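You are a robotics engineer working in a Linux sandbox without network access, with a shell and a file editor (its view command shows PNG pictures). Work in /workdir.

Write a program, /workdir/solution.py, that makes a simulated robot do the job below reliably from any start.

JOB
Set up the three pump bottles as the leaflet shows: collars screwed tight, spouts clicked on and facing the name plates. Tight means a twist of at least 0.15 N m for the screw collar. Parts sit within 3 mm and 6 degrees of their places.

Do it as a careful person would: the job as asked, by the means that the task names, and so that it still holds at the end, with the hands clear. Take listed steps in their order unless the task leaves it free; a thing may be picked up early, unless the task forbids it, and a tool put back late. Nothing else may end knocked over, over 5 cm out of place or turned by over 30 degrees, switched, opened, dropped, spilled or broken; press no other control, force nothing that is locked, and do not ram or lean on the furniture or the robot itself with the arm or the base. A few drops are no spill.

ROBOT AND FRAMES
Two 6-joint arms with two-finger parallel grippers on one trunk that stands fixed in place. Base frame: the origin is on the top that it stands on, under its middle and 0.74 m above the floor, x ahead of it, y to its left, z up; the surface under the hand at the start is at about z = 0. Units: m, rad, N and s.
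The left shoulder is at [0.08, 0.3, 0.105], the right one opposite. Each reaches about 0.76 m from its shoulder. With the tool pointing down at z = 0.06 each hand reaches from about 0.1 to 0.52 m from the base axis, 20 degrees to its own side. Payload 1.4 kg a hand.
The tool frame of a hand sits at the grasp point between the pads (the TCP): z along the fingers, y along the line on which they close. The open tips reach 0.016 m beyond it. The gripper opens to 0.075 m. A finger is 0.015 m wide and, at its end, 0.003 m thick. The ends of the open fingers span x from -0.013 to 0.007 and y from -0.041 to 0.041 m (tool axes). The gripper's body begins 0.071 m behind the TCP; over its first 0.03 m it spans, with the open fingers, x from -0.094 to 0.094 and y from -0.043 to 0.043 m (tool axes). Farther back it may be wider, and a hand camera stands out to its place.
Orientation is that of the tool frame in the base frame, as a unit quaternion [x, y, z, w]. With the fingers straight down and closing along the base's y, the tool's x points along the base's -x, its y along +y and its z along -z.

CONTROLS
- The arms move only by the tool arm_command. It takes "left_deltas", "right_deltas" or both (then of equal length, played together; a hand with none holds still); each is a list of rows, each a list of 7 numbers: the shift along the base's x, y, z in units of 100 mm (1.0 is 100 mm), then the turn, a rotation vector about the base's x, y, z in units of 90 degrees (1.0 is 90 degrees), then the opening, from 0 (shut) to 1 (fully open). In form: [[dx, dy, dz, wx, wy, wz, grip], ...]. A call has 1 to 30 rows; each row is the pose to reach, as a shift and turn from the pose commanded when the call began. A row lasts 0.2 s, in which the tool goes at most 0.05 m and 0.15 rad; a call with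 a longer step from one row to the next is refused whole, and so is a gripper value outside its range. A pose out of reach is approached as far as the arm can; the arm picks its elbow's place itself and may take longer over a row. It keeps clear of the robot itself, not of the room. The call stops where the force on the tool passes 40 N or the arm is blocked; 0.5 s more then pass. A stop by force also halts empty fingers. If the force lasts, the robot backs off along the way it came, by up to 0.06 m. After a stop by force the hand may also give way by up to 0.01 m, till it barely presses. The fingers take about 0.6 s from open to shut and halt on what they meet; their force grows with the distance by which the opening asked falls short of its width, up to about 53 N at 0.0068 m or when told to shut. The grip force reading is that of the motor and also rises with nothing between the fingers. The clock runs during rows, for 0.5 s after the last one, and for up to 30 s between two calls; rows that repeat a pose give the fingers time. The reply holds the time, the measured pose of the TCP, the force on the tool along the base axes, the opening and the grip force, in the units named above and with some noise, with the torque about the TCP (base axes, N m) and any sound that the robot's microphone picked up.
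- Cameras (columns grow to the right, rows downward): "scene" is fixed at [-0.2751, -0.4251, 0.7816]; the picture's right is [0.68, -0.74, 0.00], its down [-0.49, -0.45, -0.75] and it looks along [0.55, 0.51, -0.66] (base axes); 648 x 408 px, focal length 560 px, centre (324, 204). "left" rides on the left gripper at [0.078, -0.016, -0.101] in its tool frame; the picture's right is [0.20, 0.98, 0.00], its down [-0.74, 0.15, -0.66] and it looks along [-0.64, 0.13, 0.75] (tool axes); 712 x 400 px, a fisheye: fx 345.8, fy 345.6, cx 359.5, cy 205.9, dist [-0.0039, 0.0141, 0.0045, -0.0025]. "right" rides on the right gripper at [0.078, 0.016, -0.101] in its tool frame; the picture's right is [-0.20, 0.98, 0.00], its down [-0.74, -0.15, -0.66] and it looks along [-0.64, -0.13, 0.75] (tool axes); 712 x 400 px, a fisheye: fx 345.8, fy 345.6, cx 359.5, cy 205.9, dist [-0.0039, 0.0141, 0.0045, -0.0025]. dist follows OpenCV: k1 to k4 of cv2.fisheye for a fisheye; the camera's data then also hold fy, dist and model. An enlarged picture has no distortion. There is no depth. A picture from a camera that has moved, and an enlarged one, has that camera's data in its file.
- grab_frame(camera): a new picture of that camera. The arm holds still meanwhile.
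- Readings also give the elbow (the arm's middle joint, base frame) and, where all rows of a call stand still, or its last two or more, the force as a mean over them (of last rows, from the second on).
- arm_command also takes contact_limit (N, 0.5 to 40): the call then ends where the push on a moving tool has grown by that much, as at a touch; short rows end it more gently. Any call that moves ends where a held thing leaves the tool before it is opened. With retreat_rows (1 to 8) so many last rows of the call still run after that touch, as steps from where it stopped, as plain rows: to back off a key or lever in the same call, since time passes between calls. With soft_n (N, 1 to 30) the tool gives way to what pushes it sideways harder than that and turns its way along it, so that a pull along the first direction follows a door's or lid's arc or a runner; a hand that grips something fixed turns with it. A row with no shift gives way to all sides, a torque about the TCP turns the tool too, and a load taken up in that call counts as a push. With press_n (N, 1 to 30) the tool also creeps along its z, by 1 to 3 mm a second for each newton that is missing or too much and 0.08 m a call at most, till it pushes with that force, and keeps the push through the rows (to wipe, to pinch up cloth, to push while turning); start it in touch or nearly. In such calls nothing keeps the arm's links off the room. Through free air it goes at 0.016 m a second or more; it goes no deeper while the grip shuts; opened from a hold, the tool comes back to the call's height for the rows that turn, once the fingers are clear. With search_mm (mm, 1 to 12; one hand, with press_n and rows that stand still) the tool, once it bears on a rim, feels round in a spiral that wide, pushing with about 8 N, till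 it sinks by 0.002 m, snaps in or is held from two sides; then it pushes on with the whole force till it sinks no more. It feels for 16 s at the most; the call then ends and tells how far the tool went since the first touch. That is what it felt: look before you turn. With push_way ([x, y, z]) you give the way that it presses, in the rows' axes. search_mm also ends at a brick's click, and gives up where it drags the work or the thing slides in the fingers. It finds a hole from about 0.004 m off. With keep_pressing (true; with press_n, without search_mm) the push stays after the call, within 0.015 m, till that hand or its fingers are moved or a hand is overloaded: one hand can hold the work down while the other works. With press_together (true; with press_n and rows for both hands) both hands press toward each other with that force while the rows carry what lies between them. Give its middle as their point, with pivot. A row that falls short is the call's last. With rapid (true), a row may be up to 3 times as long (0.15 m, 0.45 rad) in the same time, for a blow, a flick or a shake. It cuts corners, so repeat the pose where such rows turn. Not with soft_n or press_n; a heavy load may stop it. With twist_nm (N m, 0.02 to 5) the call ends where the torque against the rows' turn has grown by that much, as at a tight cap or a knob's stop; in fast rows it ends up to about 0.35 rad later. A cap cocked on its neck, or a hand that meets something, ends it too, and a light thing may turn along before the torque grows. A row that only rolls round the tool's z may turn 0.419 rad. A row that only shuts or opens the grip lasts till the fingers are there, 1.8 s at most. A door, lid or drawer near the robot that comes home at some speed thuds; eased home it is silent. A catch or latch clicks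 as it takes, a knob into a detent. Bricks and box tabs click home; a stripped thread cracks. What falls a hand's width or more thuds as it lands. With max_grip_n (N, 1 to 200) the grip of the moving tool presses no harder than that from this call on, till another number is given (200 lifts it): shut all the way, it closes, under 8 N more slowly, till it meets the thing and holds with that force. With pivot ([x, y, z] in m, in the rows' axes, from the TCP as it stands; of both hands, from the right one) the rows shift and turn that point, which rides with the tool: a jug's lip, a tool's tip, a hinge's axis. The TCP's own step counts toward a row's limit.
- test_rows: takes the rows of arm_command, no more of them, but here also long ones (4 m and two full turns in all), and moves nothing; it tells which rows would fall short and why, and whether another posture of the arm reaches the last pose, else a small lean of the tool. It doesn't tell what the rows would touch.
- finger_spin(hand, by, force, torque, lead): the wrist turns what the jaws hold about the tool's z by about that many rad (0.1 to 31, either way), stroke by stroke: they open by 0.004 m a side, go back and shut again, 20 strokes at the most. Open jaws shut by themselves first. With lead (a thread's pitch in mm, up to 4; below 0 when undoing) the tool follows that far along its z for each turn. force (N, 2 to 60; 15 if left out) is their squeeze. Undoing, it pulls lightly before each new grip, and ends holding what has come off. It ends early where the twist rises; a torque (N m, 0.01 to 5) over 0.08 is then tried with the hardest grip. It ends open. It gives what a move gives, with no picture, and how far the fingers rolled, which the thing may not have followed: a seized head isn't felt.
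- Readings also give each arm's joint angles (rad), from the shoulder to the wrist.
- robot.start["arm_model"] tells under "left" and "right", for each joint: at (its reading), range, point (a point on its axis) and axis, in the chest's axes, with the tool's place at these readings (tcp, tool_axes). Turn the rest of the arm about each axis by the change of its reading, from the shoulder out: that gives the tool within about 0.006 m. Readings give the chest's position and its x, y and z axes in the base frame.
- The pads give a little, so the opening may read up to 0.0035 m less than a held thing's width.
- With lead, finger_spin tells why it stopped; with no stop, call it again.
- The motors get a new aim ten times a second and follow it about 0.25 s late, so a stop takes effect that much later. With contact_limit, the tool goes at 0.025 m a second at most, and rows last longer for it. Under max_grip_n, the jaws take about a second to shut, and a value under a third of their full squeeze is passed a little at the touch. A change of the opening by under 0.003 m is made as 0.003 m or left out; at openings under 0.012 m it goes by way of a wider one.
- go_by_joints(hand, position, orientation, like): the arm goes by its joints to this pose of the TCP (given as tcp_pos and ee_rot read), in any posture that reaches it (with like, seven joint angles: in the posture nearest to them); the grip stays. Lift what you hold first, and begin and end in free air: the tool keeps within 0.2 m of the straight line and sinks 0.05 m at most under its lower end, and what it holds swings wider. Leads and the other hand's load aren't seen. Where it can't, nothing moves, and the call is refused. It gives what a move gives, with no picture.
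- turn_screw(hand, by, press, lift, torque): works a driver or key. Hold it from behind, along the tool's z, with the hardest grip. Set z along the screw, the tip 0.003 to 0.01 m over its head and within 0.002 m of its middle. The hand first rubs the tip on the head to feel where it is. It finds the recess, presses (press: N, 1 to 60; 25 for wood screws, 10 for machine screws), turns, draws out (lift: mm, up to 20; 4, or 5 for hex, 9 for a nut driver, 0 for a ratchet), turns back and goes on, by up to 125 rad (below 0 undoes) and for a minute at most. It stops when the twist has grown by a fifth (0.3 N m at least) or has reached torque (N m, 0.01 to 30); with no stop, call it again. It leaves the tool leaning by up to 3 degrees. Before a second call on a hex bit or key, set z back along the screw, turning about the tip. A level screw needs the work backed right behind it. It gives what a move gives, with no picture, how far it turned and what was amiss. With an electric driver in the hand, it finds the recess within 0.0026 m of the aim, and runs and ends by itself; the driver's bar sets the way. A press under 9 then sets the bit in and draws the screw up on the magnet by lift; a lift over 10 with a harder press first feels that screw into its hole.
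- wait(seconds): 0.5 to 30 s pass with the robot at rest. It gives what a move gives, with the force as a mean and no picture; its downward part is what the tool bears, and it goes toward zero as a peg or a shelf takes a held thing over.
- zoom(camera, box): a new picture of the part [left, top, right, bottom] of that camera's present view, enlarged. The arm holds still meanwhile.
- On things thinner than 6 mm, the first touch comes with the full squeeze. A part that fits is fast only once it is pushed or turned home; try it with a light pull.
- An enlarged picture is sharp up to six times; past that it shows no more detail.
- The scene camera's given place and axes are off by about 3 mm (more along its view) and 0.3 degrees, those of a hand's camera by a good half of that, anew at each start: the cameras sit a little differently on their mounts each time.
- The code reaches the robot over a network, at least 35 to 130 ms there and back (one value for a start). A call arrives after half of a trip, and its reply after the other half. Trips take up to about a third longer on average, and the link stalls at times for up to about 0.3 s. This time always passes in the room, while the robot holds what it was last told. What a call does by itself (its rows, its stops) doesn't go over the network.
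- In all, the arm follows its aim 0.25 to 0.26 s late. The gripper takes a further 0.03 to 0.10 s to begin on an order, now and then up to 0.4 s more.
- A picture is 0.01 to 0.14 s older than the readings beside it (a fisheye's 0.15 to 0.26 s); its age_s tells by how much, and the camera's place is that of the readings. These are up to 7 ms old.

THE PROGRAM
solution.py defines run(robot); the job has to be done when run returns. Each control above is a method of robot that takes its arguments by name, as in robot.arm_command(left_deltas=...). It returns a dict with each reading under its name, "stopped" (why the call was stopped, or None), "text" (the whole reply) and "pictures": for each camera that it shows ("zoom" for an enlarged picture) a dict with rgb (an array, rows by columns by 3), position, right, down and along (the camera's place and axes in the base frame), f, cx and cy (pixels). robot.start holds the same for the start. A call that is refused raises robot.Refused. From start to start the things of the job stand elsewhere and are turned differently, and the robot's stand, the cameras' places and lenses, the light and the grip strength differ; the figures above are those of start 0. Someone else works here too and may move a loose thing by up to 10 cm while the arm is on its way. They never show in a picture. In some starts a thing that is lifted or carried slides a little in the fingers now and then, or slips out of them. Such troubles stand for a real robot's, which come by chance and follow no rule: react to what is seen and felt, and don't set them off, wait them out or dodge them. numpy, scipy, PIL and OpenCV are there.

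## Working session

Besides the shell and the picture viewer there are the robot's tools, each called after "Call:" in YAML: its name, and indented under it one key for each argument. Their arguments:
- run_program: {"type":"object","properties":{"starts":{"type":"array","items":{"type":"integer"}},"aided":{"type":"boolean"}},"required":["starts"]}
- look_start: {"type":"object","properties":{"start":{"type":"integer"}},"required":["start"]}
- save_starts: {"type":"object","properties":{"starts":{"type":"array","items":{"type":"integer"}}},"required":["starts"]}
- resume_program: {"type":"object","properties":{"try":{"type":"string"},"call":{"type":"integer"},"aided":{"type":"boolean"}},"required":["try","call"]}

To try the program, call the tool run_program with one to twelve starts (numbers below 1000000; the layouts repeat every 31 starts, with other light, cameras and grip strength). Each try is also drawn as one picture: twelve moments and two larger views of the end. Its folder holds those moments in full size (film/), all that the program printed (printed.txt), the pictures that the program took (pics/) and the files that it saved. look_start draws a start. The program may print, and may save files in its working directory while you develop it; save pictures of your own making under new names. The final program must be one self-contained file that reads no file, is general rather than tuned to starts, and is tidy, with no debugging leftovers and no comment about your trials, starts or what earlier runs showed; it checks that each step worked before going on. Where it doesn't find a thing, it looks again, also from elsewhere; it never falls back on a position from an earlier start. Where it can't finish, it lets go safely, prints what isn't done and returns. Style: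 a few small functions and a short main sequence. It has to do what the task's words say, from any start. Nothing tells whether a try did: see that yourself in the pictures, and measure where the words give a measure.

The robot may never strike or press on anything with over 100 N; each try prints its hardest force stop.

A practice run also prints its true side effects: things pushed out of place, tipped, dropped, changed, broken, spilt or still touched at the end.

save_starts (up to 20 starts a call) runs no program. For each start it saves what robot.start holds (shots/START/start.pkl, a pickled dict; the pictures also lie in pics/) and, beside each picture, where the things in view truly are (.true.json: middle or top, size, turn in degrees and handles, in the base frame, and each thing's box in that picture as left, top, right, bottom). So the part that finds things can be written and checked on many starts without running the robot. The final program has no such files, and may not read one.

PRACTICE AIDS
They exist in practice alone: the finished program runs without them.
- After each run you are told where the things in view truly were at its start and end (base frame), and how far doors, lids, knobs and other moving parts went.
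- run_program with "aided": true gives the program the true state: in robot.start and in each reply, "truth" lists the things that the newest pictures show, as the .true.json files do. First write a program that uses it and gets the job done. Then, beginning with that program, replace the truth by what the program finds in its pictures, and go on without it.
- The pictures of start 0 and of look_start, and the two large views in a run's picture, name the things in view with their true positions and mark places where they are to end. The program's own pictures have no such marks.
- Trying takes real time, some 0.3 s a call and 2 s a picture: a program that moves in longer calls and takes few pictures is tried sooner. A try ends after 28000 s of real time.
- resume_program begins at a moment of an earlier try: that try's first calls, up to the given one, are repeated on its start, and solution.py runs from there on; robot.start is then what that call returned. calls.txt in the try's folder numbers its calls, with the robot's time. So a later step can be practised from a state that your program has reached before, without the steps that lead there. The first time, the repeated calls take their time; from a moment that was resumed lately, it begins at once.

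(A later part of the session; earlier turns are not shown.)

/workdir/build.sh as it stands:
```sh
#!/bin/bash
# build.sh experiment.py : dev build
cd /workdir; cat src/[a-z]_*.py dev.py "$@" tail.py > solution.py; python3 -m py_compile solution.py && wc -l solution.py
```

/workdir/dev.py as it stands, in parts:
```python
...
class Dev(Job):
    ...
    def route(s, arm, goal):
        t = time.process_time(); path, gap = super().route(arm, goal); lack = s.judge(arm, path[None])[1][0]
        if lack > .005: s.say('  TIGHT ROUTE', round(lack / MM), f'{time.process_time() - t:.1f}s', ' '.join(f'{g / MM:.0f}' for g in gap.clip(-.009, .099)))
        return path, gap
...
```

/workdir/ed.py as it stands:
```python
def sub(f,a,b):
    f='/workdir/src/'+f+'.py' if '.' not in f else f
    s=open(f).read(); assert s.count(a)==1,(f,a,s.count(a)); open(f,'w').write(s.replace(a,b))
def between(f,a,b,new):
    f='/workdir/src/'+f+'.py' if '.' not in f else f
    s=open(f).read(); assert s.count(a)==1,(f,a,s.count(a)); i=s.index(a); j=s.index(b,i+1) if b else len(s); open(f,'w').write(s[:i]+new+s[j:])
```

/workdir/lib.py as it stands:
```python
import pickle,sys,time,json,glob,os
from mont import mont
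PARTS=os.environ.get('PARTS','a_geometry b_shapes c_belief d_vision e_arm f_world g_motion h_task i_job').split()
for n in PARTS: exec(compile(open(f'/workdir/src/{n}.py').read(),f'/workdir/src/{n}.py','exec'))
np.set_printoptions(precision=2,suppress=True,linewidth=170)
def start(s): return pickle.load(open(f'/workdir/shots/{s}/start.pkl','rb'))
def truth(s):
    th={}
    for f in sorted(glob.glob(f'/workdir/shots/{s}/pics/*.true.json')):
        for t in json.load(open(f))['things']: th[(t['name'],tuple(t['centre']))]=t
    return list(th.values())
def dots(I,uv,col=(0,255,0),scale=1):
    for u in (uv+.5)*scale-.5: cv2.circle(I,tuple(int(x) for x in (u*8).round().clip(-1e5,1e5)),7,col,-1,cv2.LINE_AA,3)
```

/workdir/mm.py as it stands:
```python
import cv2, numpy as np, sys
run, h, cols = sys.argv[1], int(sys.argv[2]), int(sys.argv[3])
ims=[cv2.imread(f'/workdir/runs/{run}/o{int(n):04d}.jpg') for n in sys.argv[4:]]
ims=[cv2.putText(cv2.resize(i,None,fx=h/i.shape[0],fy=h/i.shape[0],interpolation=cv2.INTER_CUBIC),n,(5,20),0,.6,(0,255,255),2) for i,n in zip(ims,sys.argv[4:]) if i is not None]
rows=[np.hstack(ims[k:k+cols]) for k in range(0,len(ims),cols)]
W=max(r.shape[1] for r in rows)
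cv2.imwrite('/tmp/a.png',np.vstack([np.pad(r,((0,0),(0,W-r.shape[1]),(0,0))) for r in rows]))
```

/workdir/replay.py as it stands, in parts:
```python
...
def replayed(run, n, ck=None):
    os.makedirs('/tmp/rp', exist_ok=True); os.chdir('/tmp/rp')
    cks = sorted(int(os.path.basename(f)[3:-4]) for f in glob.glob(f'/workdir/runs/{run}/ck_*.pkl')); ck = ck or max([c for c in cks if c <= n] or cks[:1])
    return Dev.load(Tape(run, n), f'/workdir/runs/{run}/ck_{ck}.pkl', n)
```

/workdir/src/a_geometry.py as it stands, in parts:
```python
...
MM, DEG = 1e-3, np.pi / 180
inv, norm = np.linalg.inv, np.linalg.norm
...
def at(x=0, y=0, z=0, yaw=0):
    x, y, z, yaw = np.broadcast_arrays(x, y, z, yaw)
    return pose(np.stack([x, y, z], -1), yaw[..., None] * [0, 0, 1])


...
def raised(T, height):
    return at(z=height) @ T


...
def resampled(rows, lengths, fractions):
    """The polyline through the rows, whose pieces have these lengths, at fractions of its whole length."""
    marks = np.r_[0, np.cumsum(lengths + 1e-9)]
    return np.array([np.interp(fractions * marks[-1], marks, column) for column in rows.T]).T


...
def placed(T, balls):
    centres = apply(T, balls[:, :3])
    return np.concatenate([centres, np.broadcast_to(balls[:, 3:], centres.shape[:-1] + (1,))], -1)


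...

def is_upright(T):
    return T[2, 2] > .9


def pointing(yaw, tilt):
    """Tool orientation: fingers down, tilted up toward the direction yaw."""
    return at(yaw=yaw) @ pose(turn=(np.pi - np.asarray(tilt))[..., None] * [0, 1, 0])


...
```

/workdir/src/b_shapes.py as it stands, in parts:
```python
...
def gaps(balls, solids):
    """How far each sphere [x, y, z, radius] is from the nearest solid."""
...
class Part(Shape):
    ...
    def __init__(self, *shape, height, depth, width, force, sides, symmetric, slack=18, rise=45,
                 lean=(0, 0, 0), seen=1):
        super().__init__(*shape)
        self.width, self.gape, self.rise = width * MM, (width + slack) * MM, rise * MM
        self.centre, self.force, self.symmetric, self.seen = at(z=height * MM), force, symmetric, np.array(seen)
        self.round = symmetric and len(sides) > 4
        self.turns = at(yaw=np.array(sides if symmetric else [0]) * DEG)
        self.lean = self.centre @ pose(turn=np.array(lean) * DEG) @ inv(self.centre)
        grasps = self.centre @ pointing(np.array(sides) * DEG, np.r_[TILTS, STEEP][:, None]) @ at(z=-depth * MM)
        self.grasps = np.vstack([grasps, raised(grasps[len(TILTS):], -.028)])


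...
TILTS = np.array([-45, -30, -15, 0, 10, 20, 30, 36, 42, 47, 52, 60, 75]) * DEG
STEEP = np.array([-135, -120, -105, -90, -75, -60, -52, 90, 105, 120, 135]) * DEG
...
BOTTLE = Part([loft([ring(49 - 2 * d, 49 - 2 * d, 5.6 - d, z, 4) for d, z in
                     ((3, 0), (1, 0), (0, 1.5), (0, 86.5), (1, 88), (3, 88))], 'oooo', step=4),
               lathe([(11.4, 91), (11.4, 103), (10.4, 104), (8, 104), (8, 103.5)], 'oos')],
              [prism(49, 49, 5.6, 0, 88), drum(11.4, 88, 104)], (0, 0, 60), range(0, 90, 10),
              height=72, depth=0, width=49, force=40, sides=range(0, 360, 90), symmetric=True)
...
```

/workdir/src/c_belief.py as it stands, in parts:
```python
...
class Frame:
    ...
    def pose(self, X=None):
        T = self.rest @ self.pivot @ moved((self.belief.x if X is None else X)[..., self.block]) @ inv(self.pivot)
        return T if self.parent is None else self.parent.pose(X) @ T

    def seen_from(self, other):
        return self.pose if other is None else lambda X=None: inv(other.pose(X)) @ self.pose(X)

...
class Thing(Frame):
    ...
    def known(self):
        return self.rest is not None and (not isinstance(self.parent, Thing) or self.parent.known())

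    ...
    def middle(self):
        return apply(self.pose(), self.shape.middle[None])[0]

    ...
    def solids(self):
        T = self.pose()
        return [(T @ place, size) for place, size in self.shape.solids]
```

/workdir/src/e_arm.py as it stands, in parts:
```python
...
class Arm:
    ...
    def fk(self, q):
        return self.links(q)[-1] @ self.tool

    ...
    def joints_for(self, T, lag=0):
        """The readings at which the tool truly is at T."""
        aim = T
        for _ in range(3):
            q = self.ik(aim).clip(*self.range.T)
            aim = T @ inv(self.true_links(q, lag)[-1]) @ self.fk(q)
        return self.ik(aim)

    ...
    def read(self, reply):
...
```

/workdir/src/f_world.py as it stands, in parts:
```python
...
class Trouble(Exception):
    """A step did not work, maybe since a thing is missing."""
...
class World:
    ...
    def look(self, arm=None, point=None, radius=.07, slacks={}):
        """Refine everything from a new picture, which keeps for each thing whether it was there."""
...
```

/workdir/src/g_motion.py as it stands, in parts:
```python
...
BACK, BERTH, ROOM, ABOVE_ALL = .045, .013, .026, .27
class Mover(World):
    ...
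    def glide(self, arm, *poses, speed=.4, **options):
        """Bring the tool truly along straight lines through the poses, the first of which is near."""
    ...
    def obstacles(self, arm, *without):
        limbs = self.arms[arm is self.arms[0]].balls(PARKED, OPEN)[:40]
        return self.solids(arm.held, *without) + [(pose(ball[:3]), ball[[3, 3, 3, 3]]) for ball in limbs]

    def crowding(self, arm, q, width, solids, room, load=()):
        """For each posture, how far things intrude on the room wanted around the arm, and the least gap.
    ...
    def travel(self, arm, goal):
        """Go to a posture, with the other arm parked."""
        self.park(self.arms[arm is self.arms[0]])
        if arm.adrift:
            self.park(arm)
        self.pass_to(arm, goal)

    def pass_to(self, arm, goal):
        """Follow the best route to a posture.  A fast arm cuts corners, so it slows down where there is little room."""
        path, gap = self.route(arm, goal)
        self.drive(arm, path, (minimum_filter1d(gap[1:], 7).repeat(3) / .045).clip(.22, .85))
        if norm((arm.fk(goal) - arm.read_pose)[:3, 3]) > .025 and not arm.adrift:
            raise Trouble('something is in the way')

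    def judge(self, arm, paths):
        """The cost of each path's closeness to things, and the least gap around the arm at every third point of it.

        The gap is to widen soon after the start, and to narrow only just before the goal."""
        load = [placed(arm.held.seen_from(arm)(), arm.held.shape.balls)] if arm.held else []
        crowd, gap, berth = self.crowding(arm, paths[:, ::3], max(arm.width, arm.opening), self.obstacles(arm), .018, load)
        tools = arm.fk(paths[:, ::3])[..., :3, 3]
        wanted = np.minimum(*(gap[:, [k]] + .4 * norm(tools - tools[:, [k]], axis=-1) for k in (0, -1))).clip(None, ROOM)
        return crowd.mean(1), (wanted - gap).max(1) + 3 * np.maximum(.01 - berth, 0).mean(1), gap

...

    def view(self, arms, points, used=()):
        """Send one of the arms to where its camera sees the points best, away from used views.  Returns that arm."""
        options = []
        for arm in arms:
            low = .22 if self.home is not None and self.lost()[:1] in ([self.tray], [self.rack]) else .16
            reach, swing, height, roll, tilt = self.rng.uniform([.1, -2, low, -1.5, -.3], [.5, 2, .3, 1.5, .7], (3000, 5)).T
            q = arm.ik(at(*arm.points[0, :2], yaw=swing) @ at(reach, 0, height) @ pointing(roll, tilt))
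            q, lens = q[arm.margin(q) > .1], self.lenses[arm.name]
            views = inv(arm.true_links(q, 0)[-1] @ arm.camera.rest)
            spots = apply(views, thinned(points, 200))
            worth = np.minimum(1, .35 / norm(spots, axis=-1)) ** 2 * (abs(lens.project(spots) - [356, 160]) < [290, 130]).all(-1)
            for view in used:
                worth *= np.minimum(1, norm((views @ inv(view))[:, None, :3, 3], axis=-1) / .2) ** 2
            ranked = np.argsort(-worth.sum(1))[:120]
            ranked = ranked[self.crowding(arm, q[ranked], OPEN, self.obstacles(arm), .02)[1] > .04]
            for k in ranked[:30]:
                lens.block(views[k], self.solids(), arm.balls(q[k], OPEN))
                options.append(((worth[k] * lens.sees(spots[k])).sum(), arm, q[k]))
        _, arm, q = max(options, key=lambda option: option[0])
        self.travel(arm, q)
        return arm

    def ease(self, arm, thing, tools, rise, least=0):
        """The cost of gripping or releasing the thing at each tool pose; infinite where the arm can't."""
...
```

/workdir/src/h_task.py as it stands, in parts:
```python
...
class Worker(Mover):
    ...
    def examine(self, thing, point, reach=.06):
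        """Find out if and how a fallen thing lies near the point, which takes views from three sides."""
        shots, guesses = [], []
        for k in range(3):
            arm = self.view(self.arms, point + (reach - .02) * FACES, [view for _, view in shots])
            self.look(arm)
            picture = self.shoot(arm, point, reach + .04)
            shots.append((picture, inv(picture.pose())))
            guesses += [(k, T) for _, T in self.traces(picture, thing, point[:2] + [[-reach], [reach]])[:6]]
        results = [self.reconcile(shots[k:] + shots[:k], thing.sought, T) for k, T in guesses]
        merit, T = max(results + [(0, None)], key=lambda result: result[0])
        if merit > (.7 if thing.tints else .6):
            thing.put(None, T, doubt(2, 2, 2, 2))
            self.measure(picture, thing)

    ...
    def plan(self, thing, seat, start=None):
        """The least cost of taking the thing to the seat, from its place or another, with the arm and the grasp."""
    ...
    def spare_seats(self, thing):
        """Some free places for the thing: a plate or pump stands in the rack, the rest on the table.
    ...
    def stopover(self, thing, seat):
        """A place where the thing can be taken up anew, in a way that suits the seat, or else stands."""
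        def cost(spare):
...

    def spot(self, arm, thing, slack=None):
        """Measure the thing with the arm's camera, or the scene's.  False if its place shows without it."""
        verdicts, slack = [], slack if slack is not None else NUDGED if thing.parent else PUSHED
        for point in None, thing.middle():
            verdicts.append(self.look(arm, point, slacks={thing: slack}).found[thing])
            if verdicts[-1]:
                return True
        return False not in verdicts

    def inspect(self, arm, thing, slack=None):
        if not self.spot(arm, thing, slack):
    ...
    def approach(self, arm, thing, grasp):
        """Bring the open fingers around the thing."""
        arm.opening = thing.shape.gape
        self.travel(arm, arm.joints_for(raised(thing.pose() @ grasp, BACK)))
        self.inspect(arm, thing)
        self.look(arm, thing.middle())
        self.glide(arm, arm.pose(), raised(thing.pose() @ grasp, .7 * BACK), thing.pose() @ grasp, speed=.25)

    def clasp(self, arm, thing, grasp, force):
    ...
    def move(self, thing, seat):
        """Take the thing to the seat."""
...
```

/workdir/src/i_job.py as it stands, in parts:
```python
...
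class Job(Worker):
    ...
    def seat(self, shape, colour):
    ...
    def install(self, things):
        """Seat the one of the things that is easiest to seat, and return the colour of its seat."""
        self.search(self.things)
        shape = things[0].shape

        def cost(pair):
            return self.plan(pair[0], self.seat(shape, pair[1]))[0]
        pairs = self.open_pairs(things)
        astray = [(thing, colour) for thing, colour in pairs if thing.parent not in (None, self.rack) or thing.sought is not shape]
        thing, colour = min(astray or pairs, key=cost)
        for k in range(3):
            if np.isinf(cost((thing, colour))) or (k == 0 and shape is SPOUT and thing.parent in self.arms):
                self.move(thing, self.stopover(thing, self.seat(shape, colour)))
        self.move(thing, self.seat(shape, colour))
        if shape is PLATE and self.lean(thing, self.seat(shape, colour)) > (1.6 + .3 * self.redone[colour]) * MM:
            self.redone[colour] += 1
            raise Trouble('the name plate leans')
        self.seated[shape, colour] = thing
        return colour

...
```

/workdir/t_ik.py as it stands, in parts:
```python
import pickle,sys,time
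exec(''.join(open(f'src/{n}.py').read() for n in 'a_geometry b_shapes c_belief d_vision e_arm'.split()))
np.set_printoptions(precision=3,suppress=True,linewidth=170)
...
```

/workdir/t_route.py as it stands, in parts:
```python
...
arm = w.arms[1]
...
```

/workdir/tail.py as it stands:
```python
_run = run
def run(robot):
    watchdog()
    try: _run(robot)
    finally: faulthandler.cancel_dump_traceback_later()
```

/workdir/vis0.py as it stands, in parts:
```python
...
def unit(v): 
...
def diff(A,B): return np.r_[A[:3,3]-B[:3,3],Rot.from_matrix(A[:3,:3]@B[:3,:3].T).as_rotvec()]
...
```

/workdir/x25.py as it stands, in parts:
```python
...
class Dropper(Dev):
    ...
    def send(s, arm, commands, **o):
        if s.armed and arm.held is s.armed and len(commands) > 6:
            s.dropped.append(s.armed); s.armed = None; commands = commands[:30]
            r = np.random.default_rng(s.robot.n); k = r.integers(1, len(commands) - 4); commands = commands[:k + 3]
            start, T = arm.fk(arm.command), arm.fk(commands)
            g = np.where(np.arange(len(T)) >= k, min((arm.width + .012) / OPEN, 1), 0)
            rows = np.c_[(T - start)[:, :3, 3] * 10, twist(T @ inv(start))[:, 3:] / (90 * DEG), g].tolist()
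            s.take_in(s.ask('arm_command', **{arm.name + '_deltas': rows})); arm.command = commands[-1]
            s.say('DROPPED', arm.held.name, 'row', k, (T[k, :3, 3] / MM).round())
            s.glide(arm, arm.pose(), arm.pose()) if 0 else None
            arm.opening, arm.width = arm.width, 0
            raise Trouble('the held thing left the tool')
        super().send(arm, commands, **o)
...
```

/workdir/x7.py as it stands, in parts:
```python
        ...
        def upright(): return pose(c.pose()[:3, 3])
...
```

```bash
cd /workdir && cat src/d_vision.py; sed -n '/^  50 /,/^  59 /p' runs/046_start47/printed.txt | grep look | cut -c1-160;  sed -n '/^  82 /,/^  93 /p' runs/046_start71/printed.txt | grep 'look\|\[.* arm_c' | cut -c1-200
```

```text
# ---------------------------------------------------------------- fitting shapes to pictures

# Information matrix and vector, the twist found, the share of edges that agree, and the share in view.
Fit = collections.namedtuple('Fit', 'H b twist agreement shown')


def camera_pose(data):
    axes = Rotation.from_matrix(np.c_[data['right'], data['down'], data['along']])
    return pose(data['position'], axes.as_rotvec())


def thinned(rows, limit):
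    return rows[np.linspace(0, len(rows) - 1, min(limit, len(rows))).astype(int)]


class Picture:
    """All poses and points here are in the camera's frame."""

    def __init__(self, data):
        self.data, self.f, self.size = data, data['f'], np.array(data['rgb'].shape[1::-1])
        image = cv2.GaussianBlur(16 * np.sqrt(data['rgb'].astype(np.float32) + 4), (0, 0), 1)
        self.dx, self.dy = (cv2.Sobel(image, -1, i, 1 - i, scale=1 / 8) for i in (1, 0))
        levels = np.log(cv2.blur(data['rgb'], (3, 3)) + np.float32(4))
        self.ratios, self.white = levels[..., [0, 2]] - levels[..., 1:2], 0
        self.maps, self.solids, self.balls = {}, [], np.zeros((0, 4))

    def project(self, points):
        data, scale = self.data, 1 / np.maximum(points[..., 2], 1e-3)
        if 'dist' in data:
            radius = np.hypot(points[..., 0], points[..., 1]) + 1e-12
            angle = np.arctan2(radius, points[..., 2])
            scale = angle * np.polyval([*data['dist'][::-1], 1], angle ** 2) / radius
        return points[..., :2] * scale[..., None] * [self.f, data.get('fy', self.f)] + [data['cx'] - .5, data['cy'] - .5]

    def inside(self, points, margin=5):
        pixels = self.project(points)
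        return (points[:, 2] > .3 * norm(points, axis=1)) & (pixels > margin).all(1) & (pixels < self.size - margin).all(1)

    def block(self, view, solids, balls):
        """Take note of what may hide things."""
        balls = placed(view, balls)
        self.solids = [(view @ place, size) for place, size in solids]
        self.balls = balls[norm(balls[:, :3], axis=1) > balls[:, 3] + .03]

    def clear(self, points):
        along = (points @ self.balls[:, :3].T / (points ** 2).sum(1)[:, None]).clip(0, 1)
        miss = norm(along[..., None] * points[:, None] - self.balls[:, :3], axis=2) - self.balls[:, 3]
        return (miss > MM).all(1) & ~hidden(np.zeros(3), points, self.solids, MM)

    def sees(self, points):
        shown = self.inside(points)
        shown[shown] = self.clear(points[shown])
        return shown

    def visible(self, shape, T, limit=300):
        edges = shape.facing(inv(T)[:3, 3])
        shown = self.sees(apply(T, edges[:, :3]))
        return thinned(edges[shown], limit), shown.mean()

    def tints(self, points):
        """Log ratios of red and blue to green."""
        u, v = self.project(points).round().clip(0, self.size - 1).astype(int).T
        return self.ratios[v, u] - self.white

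    def around(self, tint):
        """A copy that has edges only in and around the areas of that tint."""
        picture, alike = copy.copy(self), abs(np.log((self.ratios - self.white) @ [1, 1j] / complex(*tint) + 1e-6)) < .65
        near = cv2.dilate(cv2.erode(np.uint8(alike), np.ones((7, 7))), np.ones((19, 19)))[..., None]
        picture.dx, picture.dy, picture.maps = self.dx * near, self.dy * near, {}
        return picture

    def outline(self, edges, T):
        """Pixels of the edge points and the edges' normals there."""
        pixels = self.project(apply(T, edges[..., :3]))
        along = unit(self.project(apply(T, edges[..., :3] + 1e-4 * edges[..., 3:6])) - pixels)
        return pixels, along[..., ::-1] * [-1, 1]

    def slopes(self, edges, T):
        """How far each edge point moves along its normal with each part of a twist of T."""
        pixels, normals = self.outline(edges, T)
        shifted = self.project(apply(T @ moved(1e-5 * np.eye(6)), edges[:, :3]))
        return ((shifted - pixels) * normals).sum(2).T / 1e-5

    @staticmethod
    def strength(dx, dy, cos, sin):
        across, along = norm(dx * cos + dy * sin, axis=-1), norm(dy * cos - dx * sin, axis=-1)
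        return np.maximum(across - along, 0)

    def edge_maps(self, blur):
        """For eight directions, how much nearer than usual each pixel is to an edge of that direction."""
        if not self.maps:
            self.maps[0] = []
            for cos, sin in np.float32(FACES[:8, :2]):
                m = self.strength(self.dx, self.dy, cos, sin)
                ahead, behind = (cv2.warpAffine(m, np.array([[1, 0, k * cos], [0, 1, k * sin]]), m.shape[::-1]) for k in (1, -1))
                self.maps[0].append((m > ahead) * (m >= behind) * m ** 2 / (m ** 2 + 4))
        if blur not in self.maps:
            near = [cv2.GaussianBlur(m, (0, 0), blur) for m in self.maps[0]]
            self.maps[blur] = np.minimum(np.array([m - cv2.blur(m, (10 * blur + 1,) * 2) for m in near]) * 2.5 * blur, .6)
        return self.maps[blur]

    def lookup(self, edges, T):
        pixels, normals = self.outline(edges, T)
        u, v = np.moveaxis(pixels.round().astype(int), -1, 0)
        return np.round(np.arctan2(normals[..., 1], normals[..., 0]) * 8 / np.pi).astype(int) % 8, v, u

    def agreement(self, maps, way, v, u):
        v_in, u_in = v.clip(0, self.size[1] - 1), u.clip(0, self.size[0] - 1)
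        return (maps[way, v_in, u_in] * (v == v_in) * (u == u_in)).mean(-1)

    def match(self, edges, T, sigma):
        """Offset along each normal to the best edge nearby, and its weight."""
        pixels, normals = self.outline(edges, T)
        steps = np.arange(-3 * sigma - 1, 3 * sigma + 1.1, .5)
        lines = [np.float32(pixels[:, None] + steps[:, None] * normals[:, None] + side * normals[:, None, ::-1] * [1, -1])
                 for side in (-1.5, 0, 1.5)]
        dx, dy = (sum(cv2.remap(g, line, None, cv2.INTER_LINEAR) for line in lines) / 3 for g in (self.dx, self.dy))
        profile = self.strength(dx, dy, normals[:, :1, None], normals[:, 1:, None])
        left, mid, right = profile[:, :-2], profile[:, 1:-1], profile[:, 2:]
        weight = (mid > left) * (mid >= right) * (mid > 1) * mid / (mid + 3) * np.exp(-.5 * (steps[1:-1] / sigma) ** 2)
        offset = steps[1:-1] + .25 * (left - right) / np.minimum(left - 2 * mid + right, -1e-6) * (weight > 0)
        best = np.arange(len(edges)), weight.argmax(1)
        return offset[best], weight[best]

    def search(self, edges, T, S):
        """The most likely twist of T under the prior covariance S, by narrowing a cloud of guesses."""
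        rng, G = np.random.default_rng(0), self.slopes(edges, T)
        root = np.linalg.cholesky(S + 1e-12 * np.eye(6))
        cloud = best = rng.standard_normal((3000, 6)) * 1.3
        for _ in range(6):
            spread = np.sqrt(np.mean((G @ root @ np.cov(cloud.T) * (G @ root)).sum(1)))
            if spread < 1.5:
                break
            maps = self.edge_maps(2 ** int(np.clip(np.log2(spread / 3), 0, 3)))
            merit = 60 * self.agreement(maps, *self.lookup(edges, T @ moved(cloud @ root.T))) - .5 * (cloud ** 2).sum(1)
            best = cloud[np.argsort(-merit)[:25]]
            cloud = np.repeat(best, 40, 0) + rng.multivariate_normal(np.zeros(6), .4 * np.cov(best.T), 1000)
        return root @ best[:5].mean(0) * (len(best) == 25)

    def fit(self, visible, T, S):
        """Fit edges near T, whose twist has the covariance S.  None if they are out of sight."""
        edges, _ = visible(T)
        if len(edges) < 12:
            return None
        d = self.search(thinned(edges, 100), T, S)
        fine = max(1, .3 * MM * self.f / np.median(norm(apply(T, edges[:, :3]), axis=1)))
        for sigma in np.r_[2, 1.5, np.ones(10)] * fine:
            place = T @ moved(d)
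            edges, shown = visible(place)
            if len(edges) < 12:
                return None
            (offset, weight), G = self.match(edges, place, sigma), self.slopes(edges, place)
            trust = weight * min(.5, 25 / len(edges)) / (.6 * fine) ** 2
            H, b = G.T * trust @ G, G.T * trust @ (offset + G @ d)
            d, last = S @ np.linalg.solve(np.eye(6) + H @ S, b), d
            if sigma == fine and (d - last) @ H @ (d - last) < .05:
                break
        return Fit(H, b, d, np.mean(weight > .25), shown)

    def scan(self, shape, view, region):
        """Poses on the table inside the region (low and high corner) where the shape may be, best first."""
        step, found, height = shape.step, [], inv(view)[2, 3]
        n = int(np.clip(.04 * height / step, 4, 14))
        tile = lattice([[-n, -n], [n, n]], 1) * step
        for x, y, _ in lattice(region + n * step, 2 * n * step):
            middle = np.array([[x, y, shape.middle[2]]])
            spots = apply(view, middle + tile)
            keep = (self.inside if shape is LEAFLET else self.sees)(spots) & (norm(spots, axis=1) < 2 * height + .05)
            if not keep.any():
                continue
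            du, dv = (self.project(spots[keep]) - self.project(apply(view, middle))).round().astype(int).T[..., None, None]
            maps = self.edge_maps(2 ** int(np.clip(np.log2(step * self.f / norm(spots[0])), shape.radius > .06, 3 - shape.upright)))
            for rests in np.array_split(at(x, y) @ shape.rests, len(shape.rests) // 72 + 1):
                edges = np.array([shape.outline(eye) for eye in inv(view @ rests)[:, :3, 3]])
                way, v, u = self.lookup(edges, view @ rests)
                scores = self.agreement(maps, way, v + dv, u + du)
                found += zip(scores.max(0), pose(tile[keep][scores.argmax(0)]) @ rests)
        best = []
        for score, T in sorted(found, key=lambda f: -f[0]):
            if len(best) < 10 and score > .05 and all(norm(T[:3, 3] - other[:3, 3]) > .02 for other in best):
                best.append(T)
        return best


  52   look r w [-0.9  0.5  0.8 -0.1 -0.1 -0. ] tr75 fi92 fi88 tr93 ra78 ~ra83 ra78 bo100 pu21! co90 co76 co98 sp55 sp72 na85 na94
  53   look r z [ 0.   0.  -0.1  0.   0.1  0. ] fi95 fi100 tr88 ra82 bo95 co84 co50 sp71 na86 na98
  55   look r w [ 0.3  1.7 -0.5 -0.2  0.  -0.1] tr58 fi87 fi76 tr82 ~tr77 tr82 ra73 ~ra77 ra73 bo19! ~bo36! bo19! pu6! co41! co65 sp66 sp79 na89 na94
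  56   look r z [0. 0. 0. 0. 0. 0.] fi16! fi29! tr7? ra24! bo18! ~bo27! bo18! co2! co17! sp23! na47! na23!
  86   look r w [-0.9 -0.6 -0.6  0.2 -0.1 -0.1] tr81 fi92 fi88 tr96 ra78 ~ra82 ra78 bo85 bo94 pu77 co81 co88 co84 sp74 sp85 na85
  87   look r z [ 0.1 -0.1  0.1 -0.   0.   0. ] fi99 fi100 tr89 ra67 bo79 bo75 sp82 sp81
  89   look r w [-1.3 -1.2  0.1  0.2 -0.1 -0. ] tr72 fi89 fi79 tr98 ra95 bo87 bo10! ~bo30! bo10! pu70 pu86 co91 co82 sp85 sp75 na75 na14!
  90   look r z [-0.1 -0.2  0.2 -0.   0.  -0. ] fi91 fi81 tr98 ra95 bo90 bo9! ~bo26! bo9! pu63 sp98 sp79 na83 na12!
```

```bash
cd /workdir && python3 mm.py 046_start47 330 3 52 53 55 && cp /tmp/a.png /tmp/b.png && python3 mm.py 046_start71 330 3 86 87 89 && python3 -c "
import cv2,numpy as np
a,b=cv2.imread('/tmp/b.png'),cv2.imread('/tmp/a.png'); w=min(a.shape[1],b.shape[1]); cv2.imwrite('/tmp/a.png',np.vstack([a[:,:w],b[:,:w]]))"
```

```text
(no output)
```

View /tmp/a.png

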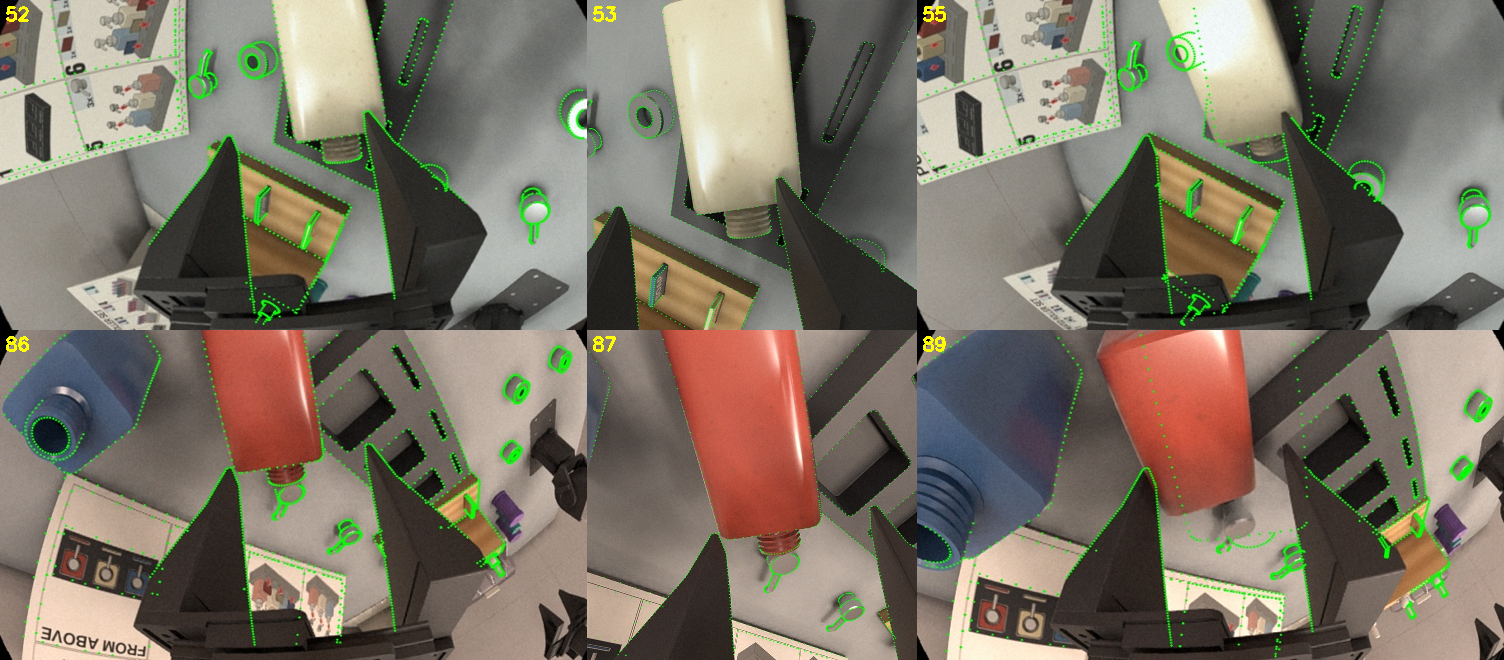

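```bash
cd /workdir && cat > t_tmp.py <<'E'
from replay import *
for run in '046_start68','046_start71':
    w = replayed(run, 9999)
    b=[b for b in w.bottles if not is_upright(b.pose())][0]; T=b.pose(); print(run, (inv(w.tray.pose())@T)[:3]*[1,1,1,1e3])
    def show(tag): print(tag,[round(w.ease(arm,b,T@BOTTLE.grasps,BOTTLE.rise).min(),1) for arm in w.arms])
    show('all')
    for o in sorted([o for o in w.known() if o is not b and o.parent in (None,w.tray)], key=lambda o: gaps(placed(T,BOTTLE.balls),o.solids()).min())[:4]:
        r,o.rest=o.rest,at(0,2)@o.rest; show(f'without {o.name} {(r[:2,3]*1e3).round()}'); o.rest=r
    for dz in -.05,-.04,.01:
        print(dz,[round(w.ease(arm,b,T@raised(BOTTLE.grasps[:24],dz),BOTTLE.rise).min(),1) for arm in w.arms])
    for d in .008,.016:
        print('shallow',d,[round(w.ease(arm,b,raised(T@BOTTLE.grasps,d),BOTTLE.rise).min(),1) for arm in w.arms])
E
python3 t_tmp.py | sed 's/np.float64//g'
```

```text
046_start68 [[ -0.59  -0.54   0.6   46.05]
 [ -0.01   0.75   0.67 -20.9 ]
 [ -0.81   0.39  -0.44  68.29]]
all [(inf), (inf)]
without tray [344.  63.] [(2.5), (2.8)]
without collar [436. 129.] [(inf), (inf)]
without bottle [458.  38.] [(inf), (2.0)]
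without bottle [14. 75.] [(inf), (inf)]
-0.05 [(inf), (inf)]
-0.04 [(inf), (inf)]
0.01 [(inf), (inf)]
shallow 0.008 [(inf), (inf)]
shallow 0.016 [(inf), (inf)]
046_start71 [[  -0.03   -0.84    0.55   29.09]
 [   0.02    0.55    0.84 -190.81]
 [  -1.      0.04    0.     25.98]]
all [(inf), (inf)]
without tray [297.  10.] [(2.1), (0.4)]
without bottle [ 381. -219.] [(inf), (0.9)]
without spout [398. -35.] [(inf), (inf)]
without leaflet [491.   0.] [(inf), (inf)]
-0.05 [(inf), (6.9)]
-0.04 [(inf), (2.4)]
0.01 [(inf), (inf)]
shallow 0.008 [(inf), (0.6)]
shallow 0.016 [(inf), (0.4)]
```

```bash
cd /workdir && python3 - <<'E'
from ed import *
sub('b_shapes', """        grasps = self.centre @ pointing(np.array(sides) * DEG, np.r_[TILTS, STEEP][:, None]) @ at(z=-depth * MM)
        self.grasps = np.vstack([grasps, raised(grasps[len(TILTS):], -.028)])
""", """        grasps = self.centre @ pointing(np.array(sides) * DEG, np.r_[TILTS, STEEP][:, None])
        self.grasps = np.vstack([grasps @ at(z=-depth * MM), raised(grasps[len(TILTS):], -.028) @ at(z=-.008)])
""")
sub('h_task', '''        """Bring the open fingers around the thing."""
        arm.opening = thing.shape.gape
        self.travel(arm, arm.joints_for(raised(thing.pose() @ grasp, BACK)))
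        self.inspect(arm, thing)
        self.look(arm, thing.middle())
        self.glide(arm, arm.pose(), raised(thing.pose() @ grasp, .7 * BACK), thing.pose() @ grasp, speed=.25)
''', '''        """Bring the open fingers around the thing, from above and along its sides."""
        across, arm.opening = (thing.pose() @ grasp)[:3, 1], thing.shape.gape
        back = BACK * unit([0, 0, 1] - across * (0 if is_upright(thing.pose(), 3) else across[2]))
        self.travel(arm, arm.joints_for(pose(back) @ thing.pose() @ grasp))
        self.inspect(arm, thing)
        self.look(arm, thing.middle())
        self.glide(arm, arm.pose(), pose(.7 * back) @ thing.pose() @ grasp, thing.pose() @ grasp, speed=.25)
''')
sub('a_geometry', """def is_upright(T):
    return T[2, 2] > .9
""", """def is_upright(T, degrees=25):
    return T[2, 2] > np.cos(degrees * DEG)
""")
sub('h_task', """    def spot(self, arm, thing, slack=None):""", '''    def make_room(self, thing):
        """Set the loose part that is nearest to the thing aside, far from it."""
        loose = [other for other in self.known() if other.parent is None and other is not thing and isinstance(other.shape, Part)]
        near = [other for other in loose if norm(other.middle() - thing.middle()) < .13]
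        if not near:
            raise Trouble(f'the {thing.name} is out of reach')
        other = min(near, key=lambda other: gaps(placed(raised(thing.pose(), .02), thing.shape.balls), other.solids()).min())
        self.move(other, min(self.spare_seats(other), key=lambda seat: (
            self.plan(other, seat)[0] + 20 * (norm(seat.pose()[:3, 3] - thing.middle()) < .18))))

    def regrasp(self, thing, seat):
        """Make it easier to take the thing to the seat."""
        spare = self.stopover(thing, seat)
        if np.isinf(self.plan(thing, spare)[0]):
            self.make_room(thing)
        else:
            self.move(thing, spare)

    def spot(self, arm, thing, slack=None):''')
sub('i_job', "                self.move(thing, self.stopover(thing, self.seat(shape, colour)))\n", "                self.regrasp(thing, self.seat(shape, colour))\n")
E
cat > t_exam.py <<'E'
# replays the pictures of the examinations of a run from the nearest checkpoint is not possible, so: list them
import re,sys,glob
for f in sorted(glob.glob('/workdir/runs/046_*/printed.txt')):
    L=open(f).read().split('\n')
    for i,l in enumerate(L):
        if 'FOUND' in l: print(f[14:25], re.sub(r'.*TRUE','',l).split('est')[0], '|', ' ; '.join(re.sub(r'centre.*\] ','',x).strip()[6:] for x in L[i-4:i] if 'merit' in x))
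E
python3 t_exam.py | sed 's/heading/h/g; s/tilt/t/g' | cut -c1-170
```

```text
046_start47  [343.  82.  66.] foot 19 yaw 22 t 74  | 0.80 t 73 h 121 ; 0.80 t 73 h 121 ; 0.60 t 74 h 121 ; 0.46 t 120 h 75
046_start47  [358.  92.  59.] foot 34 yaw 39 t 90  | 0.86 t 89 h 129 ; 0.86 t 90 h 128 ; 0.86 t 89 h 128 ; 0.76 t 90 h -52
046_start47  [ 251. -166.   25.] foot 0 yaw 88 t 90  | 0.86 t 90 h -90 ; 0.85 t 91 h -89 ; 0.85 t 91 h -89 ; 0.85 t 90 h -90
046_start47  [483. -83.  25.] foot 0 yaw -30 t 90  | 0.89 t 89 h -38 ; 0.89 t 89 h -39 ; 0.46 t 126 h 55 ; 0.45 t 138 h 56
046_start63  [ 364. -190.   42.] foot -8 yaw 8 t 122  | 0.95 t 121 h -79 ; 0.95 t 121 h -79 ; 0.64 t 59 h 100 ; 0.40 t 92 h -118
046_start63  [ 129. -108.   25.] foot 0 yaw -144 t 90  | 0.88 t 89 h 125 ; 0.88 t 89 h 125 ; 0.87 t 89 h 125 ; 0.87 t 89 h 125
046_start63  [369. -34.  82.] foot 22 yaw 6 t 31  | 0.84 t 31 h 21 ; 0.48 t 31 h 21 ; 0.47 t 151 h -159 ; 0.43 t 158 h -37
046_start64  [ 362. -111.   73.] foot 16 yaw 0 t 11  | 0.83 t 169 h -151 ; 0.77 t 11 h 29 ; 0.56 t 13 h 57 ; 0.49 t 31 h 12
046_start64  [ 356. -114.   60.] foot 8 yaw 1 t 180  | 0.88 t 180 h -73 ; 0.88 t 180 h 68 ; 0.42 t 160 h -35 ; 0.40 t 0 h -28
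046_start64  [163.  67.  25.] foot 0 yaw -42 t 90  | 0.86 t 89 h 138 ; 0.85 t 89 h 137 ; 0.85 t 89 h 137 ; 0.84 t 89 h 137
046_start64  [ 503. -125.   25.] foot 0 yaw 31 t 90  | 0.86 t 90 h 31 ; 0.86 t 90 h 31 ; 0.41 t 106 h 6 ; 0.36 t 129 h -31
046_start67  [ 477. -236.   25.] foot 0 yaw -3 t 90  | 0.92 t 90 h -2 ; 0.92 t 90 h -2 ; 0.88 t 90 h -2 ; 0.58 t 90 h 178
046_start67  [472. -36.  25.] foot 0 yaw 45 t 90  | 0.88 t 91 h 45 ; 0.88 t 91 h 45 ; 0.87 t 91 h 45 ; 0.87 t 91 h 45
046_start67  [ 183. -235.   52.] foot 0 yaw 70 t 0  | 0.93 t 0 h 176 ; 0.92 t 0 h 133 ; 0.91 t 0 h 162 ; 0.84 t 180 h -6
046_start68  [298.  40.  86.] foot 34 yaw 0 t 0  | 0.86 t 180 h -46 ; 0.86 t 180 h -131 ; 0.84 t 1 h 137 ; 0.83 t 0 h 112
046_start68  [149.  -8.  25.] foot 0 yaw 55 t 90  | 0.82 t 90 h -125 ; 0.79 t 90 h -125 ; 0.79 t 90 h -125 ; 0.66 t 90 h 54
046_start68  [417.  74.  46.] foot -7 yaw -53 t 115  | 0.92 t 116 h 49 ; 0.76 t 119 h 41 ; 0.67 t 124 h 44 ; 0.55 t 125 h 18
046_start70  [141. -75.  25.] foot 0 yaw 116 t 90  | 0.83 t 90 h -154 ; 0.82 t 90 h -154 ; 0.45 t 102 h -142 ; 0.44 t 98 h -157
046_start70  [459. 155.  25.] foot 0 yaw 73 t 90  | 0.88 t 89 h 74 ; 0.87 t 89 h 74 ; 0.87 t 89 h 74 ; 0.62 t 90 h -106
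046_start71  [ 332. -131.   48.] foot -1 yaw 90 t 67  | 0.94 t 67 h 52 ; 0.93 t 67 h 52 ; 0.71 t 113 h -128 ; 0.40 t 126 h -16
046_start71  [ 347. -137.   25.] foot 0 yaw 146 t 90  | 0.88 t 89 h 56 ; 0.87 t 89 h 56 ; 0.86 t 89 h 56 ; 0.86 t 89 h 56
046_start73  [ 126. -178.   53.] foot -2 yaw -11 t 43  | 0.90 t 42 h -102 ; 0.88 t 42 h -102 ; 0.78 t 137 h 78 ; 0.78 t 137 h 78
046_start73  [356. -65.  59.] foot 34 yaw 154 t 90  | 0.85 t 90 h 64 ; 0.85 t 90 h 64 ; 0.72 t 91 h -116 ; 0.45 t 88 h -119
046_start73  [ 495. -194.   25.] foot 0 yaw 104 t 90  | 0.86 t 90 h 14 ; 0.85 t 90 h 14 ; 0.84 t 90 h 14 ; 0.84 t 90 h 14
```

```bash
cd /workdir && python3 - <<'E'
from ed import *
sub('h_task', """        merit, T = max(results + [(0, None)], key=lambda result: result[0])
""", """        merit, T = max(results + [(0, np.eye(4))], key=lambda result: result[0] + .08 * result[1][2, 2])
""")
sub('h_task', '''which takes views from three sides."""''', '''which takes views from three sides.

        A guess that is upside down has its top out of sight, so it has to agree the better."""''')
between('g_motion', "    def judge(self, arm, paths):", "    def view(self, arms", '''    def judge(self, arm, paths, lengths):
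        """For each path: its cost, how much room it lacks, and the least gap around the arm at every third point.

        The gap is to widen soon after the start and to narrow late.  What is carried is best kept low and upright."""
        load = [placed(arm.held.seen_from(arm)(), arm.held.shape.balls)] if arm.held else []
        crowd, gap, berth = self.crowding(arm, paths[:, ::3], max(arm.width, arm.opening), self.obstacles(arm), .018, load)
        tools = arm.fk(paths[:, ::3])
        wanted = [gap[:, [end]] + .4 * norm((tools - tools[:, [end]])[..., :3, 3], axis=-1) for end in (0, -1)]
        lack = (np.min(wanted, 0).clip(None, ROOM) - gap).max(1) + 3 * np.maximum(.01 - berth, 0).mean(1)
        costs = lengths * (1 + 2 * crowd.mean(1)) + 400 * lack + 1000 * np.maximum(.003 - gap.min(1), 0)
        if arm.held:
            places = tools @ arm.held.seen_from(arm)()
            costs += (25 * places[..., 2, 3] + 4 * norm(places[..., :2, 2], axis=-1)).mean(1)
        return costs, lack, gap

    def route(self, arm, goal):
        """The best of many paths to a posture, each by way of two others, and the gaps along it."""
        lifts = np.array(list(itertools.product([0, .1, .25, .5], repeat=2)))[..., None]
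        arches, options = np.array([arm.q, goal]) + np.vstack([lifts * [0, -1, 0, k, 0, 0] for k in (0, 1)]), []
        for spread in 0, .2, .1, .05, .35, .2, .1, .05, .5, .2, .1, .05:
            centres = [options[0][4]] * 16 if 0 < spread < .3 else arches
            vias = self.rng.normal(centres, spread).clip(*(arm.range + [.03, -.03]).T)
            routes = [np.array([arm.q, *pair, goal]) for pair in vias]
            lengths = norm(np.diff(routes, axis=1) * [1.5, 1.5, 1.5, 1, 1, .7], axis=2)
            paths = np.array([resampled(*both, np.linspace(0, 1, 91)) for both in zip(routes, lengths)])
            options = sorted([*options, *zip(*self.judge(arm, paths, lengths.sum(1)), paths, vias)], key=lambda option: option[0])
            _, lack, gap, path, _ = options[0]
            if lack < .003 and spread < .1:
                break
        if gap.min() < min(gap[0], 0) - .004:
            raise Trouble('no clear way')
        return path, gap

''')
sub('g_motion', "(minimum_filter1d(gap[1:], 7).repeat(3) / .045).clip(.22, .85))", "(minimum_filter1d(gap[1:], 7).repeat(3) / .045).clip(.22, .5 if arm.held else .85))")
sub('dev.py', "s.judge(arm, path[None])[1][0]", "s.judge(arm, path[None], 1)[1][0]")
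s=open('x25.py').read()
s=s.replace("k = r.integers(1, len(commands) - 4)","k = r.integers(1, max(2, len(commands) - 8))")
open('x25.py','w').write(s)
E
python3 t_route.py | sed -n 4,7p; ./build.sh x25.py
```

```text
1.46 [ 28  38  44  62  71  85 109 120 117 109 101  93  84  75  68  60  49  36  28  27  32  37  36  42  42  40  38  31  25  20  14]
0.72 [28 35 48 51 51 54 60 52 43 38 37 38 38 42 43 40 36 35 38 43 47 49 40 33 31 31 32 33 28 20 14]
1.44 [28 29 27 29 31 30 26 25 26 29 35 51 49 41 37 38 35 41 53 69 79 67 56 48 43 38 36 34 27 23 14]
[[ 202. -116.  164.]
1872 solution.py
```

```bash
cd /workdir && python3 - <<'E'
from ed import *
sub('g_motion', "            if lack < .003 and spread < .1:\n", "            if lack < .003 and (spread == .05 or not (spread or arm.held)):\n")
E
./build.sh x25.py
```

```text
1872 solution.py
```

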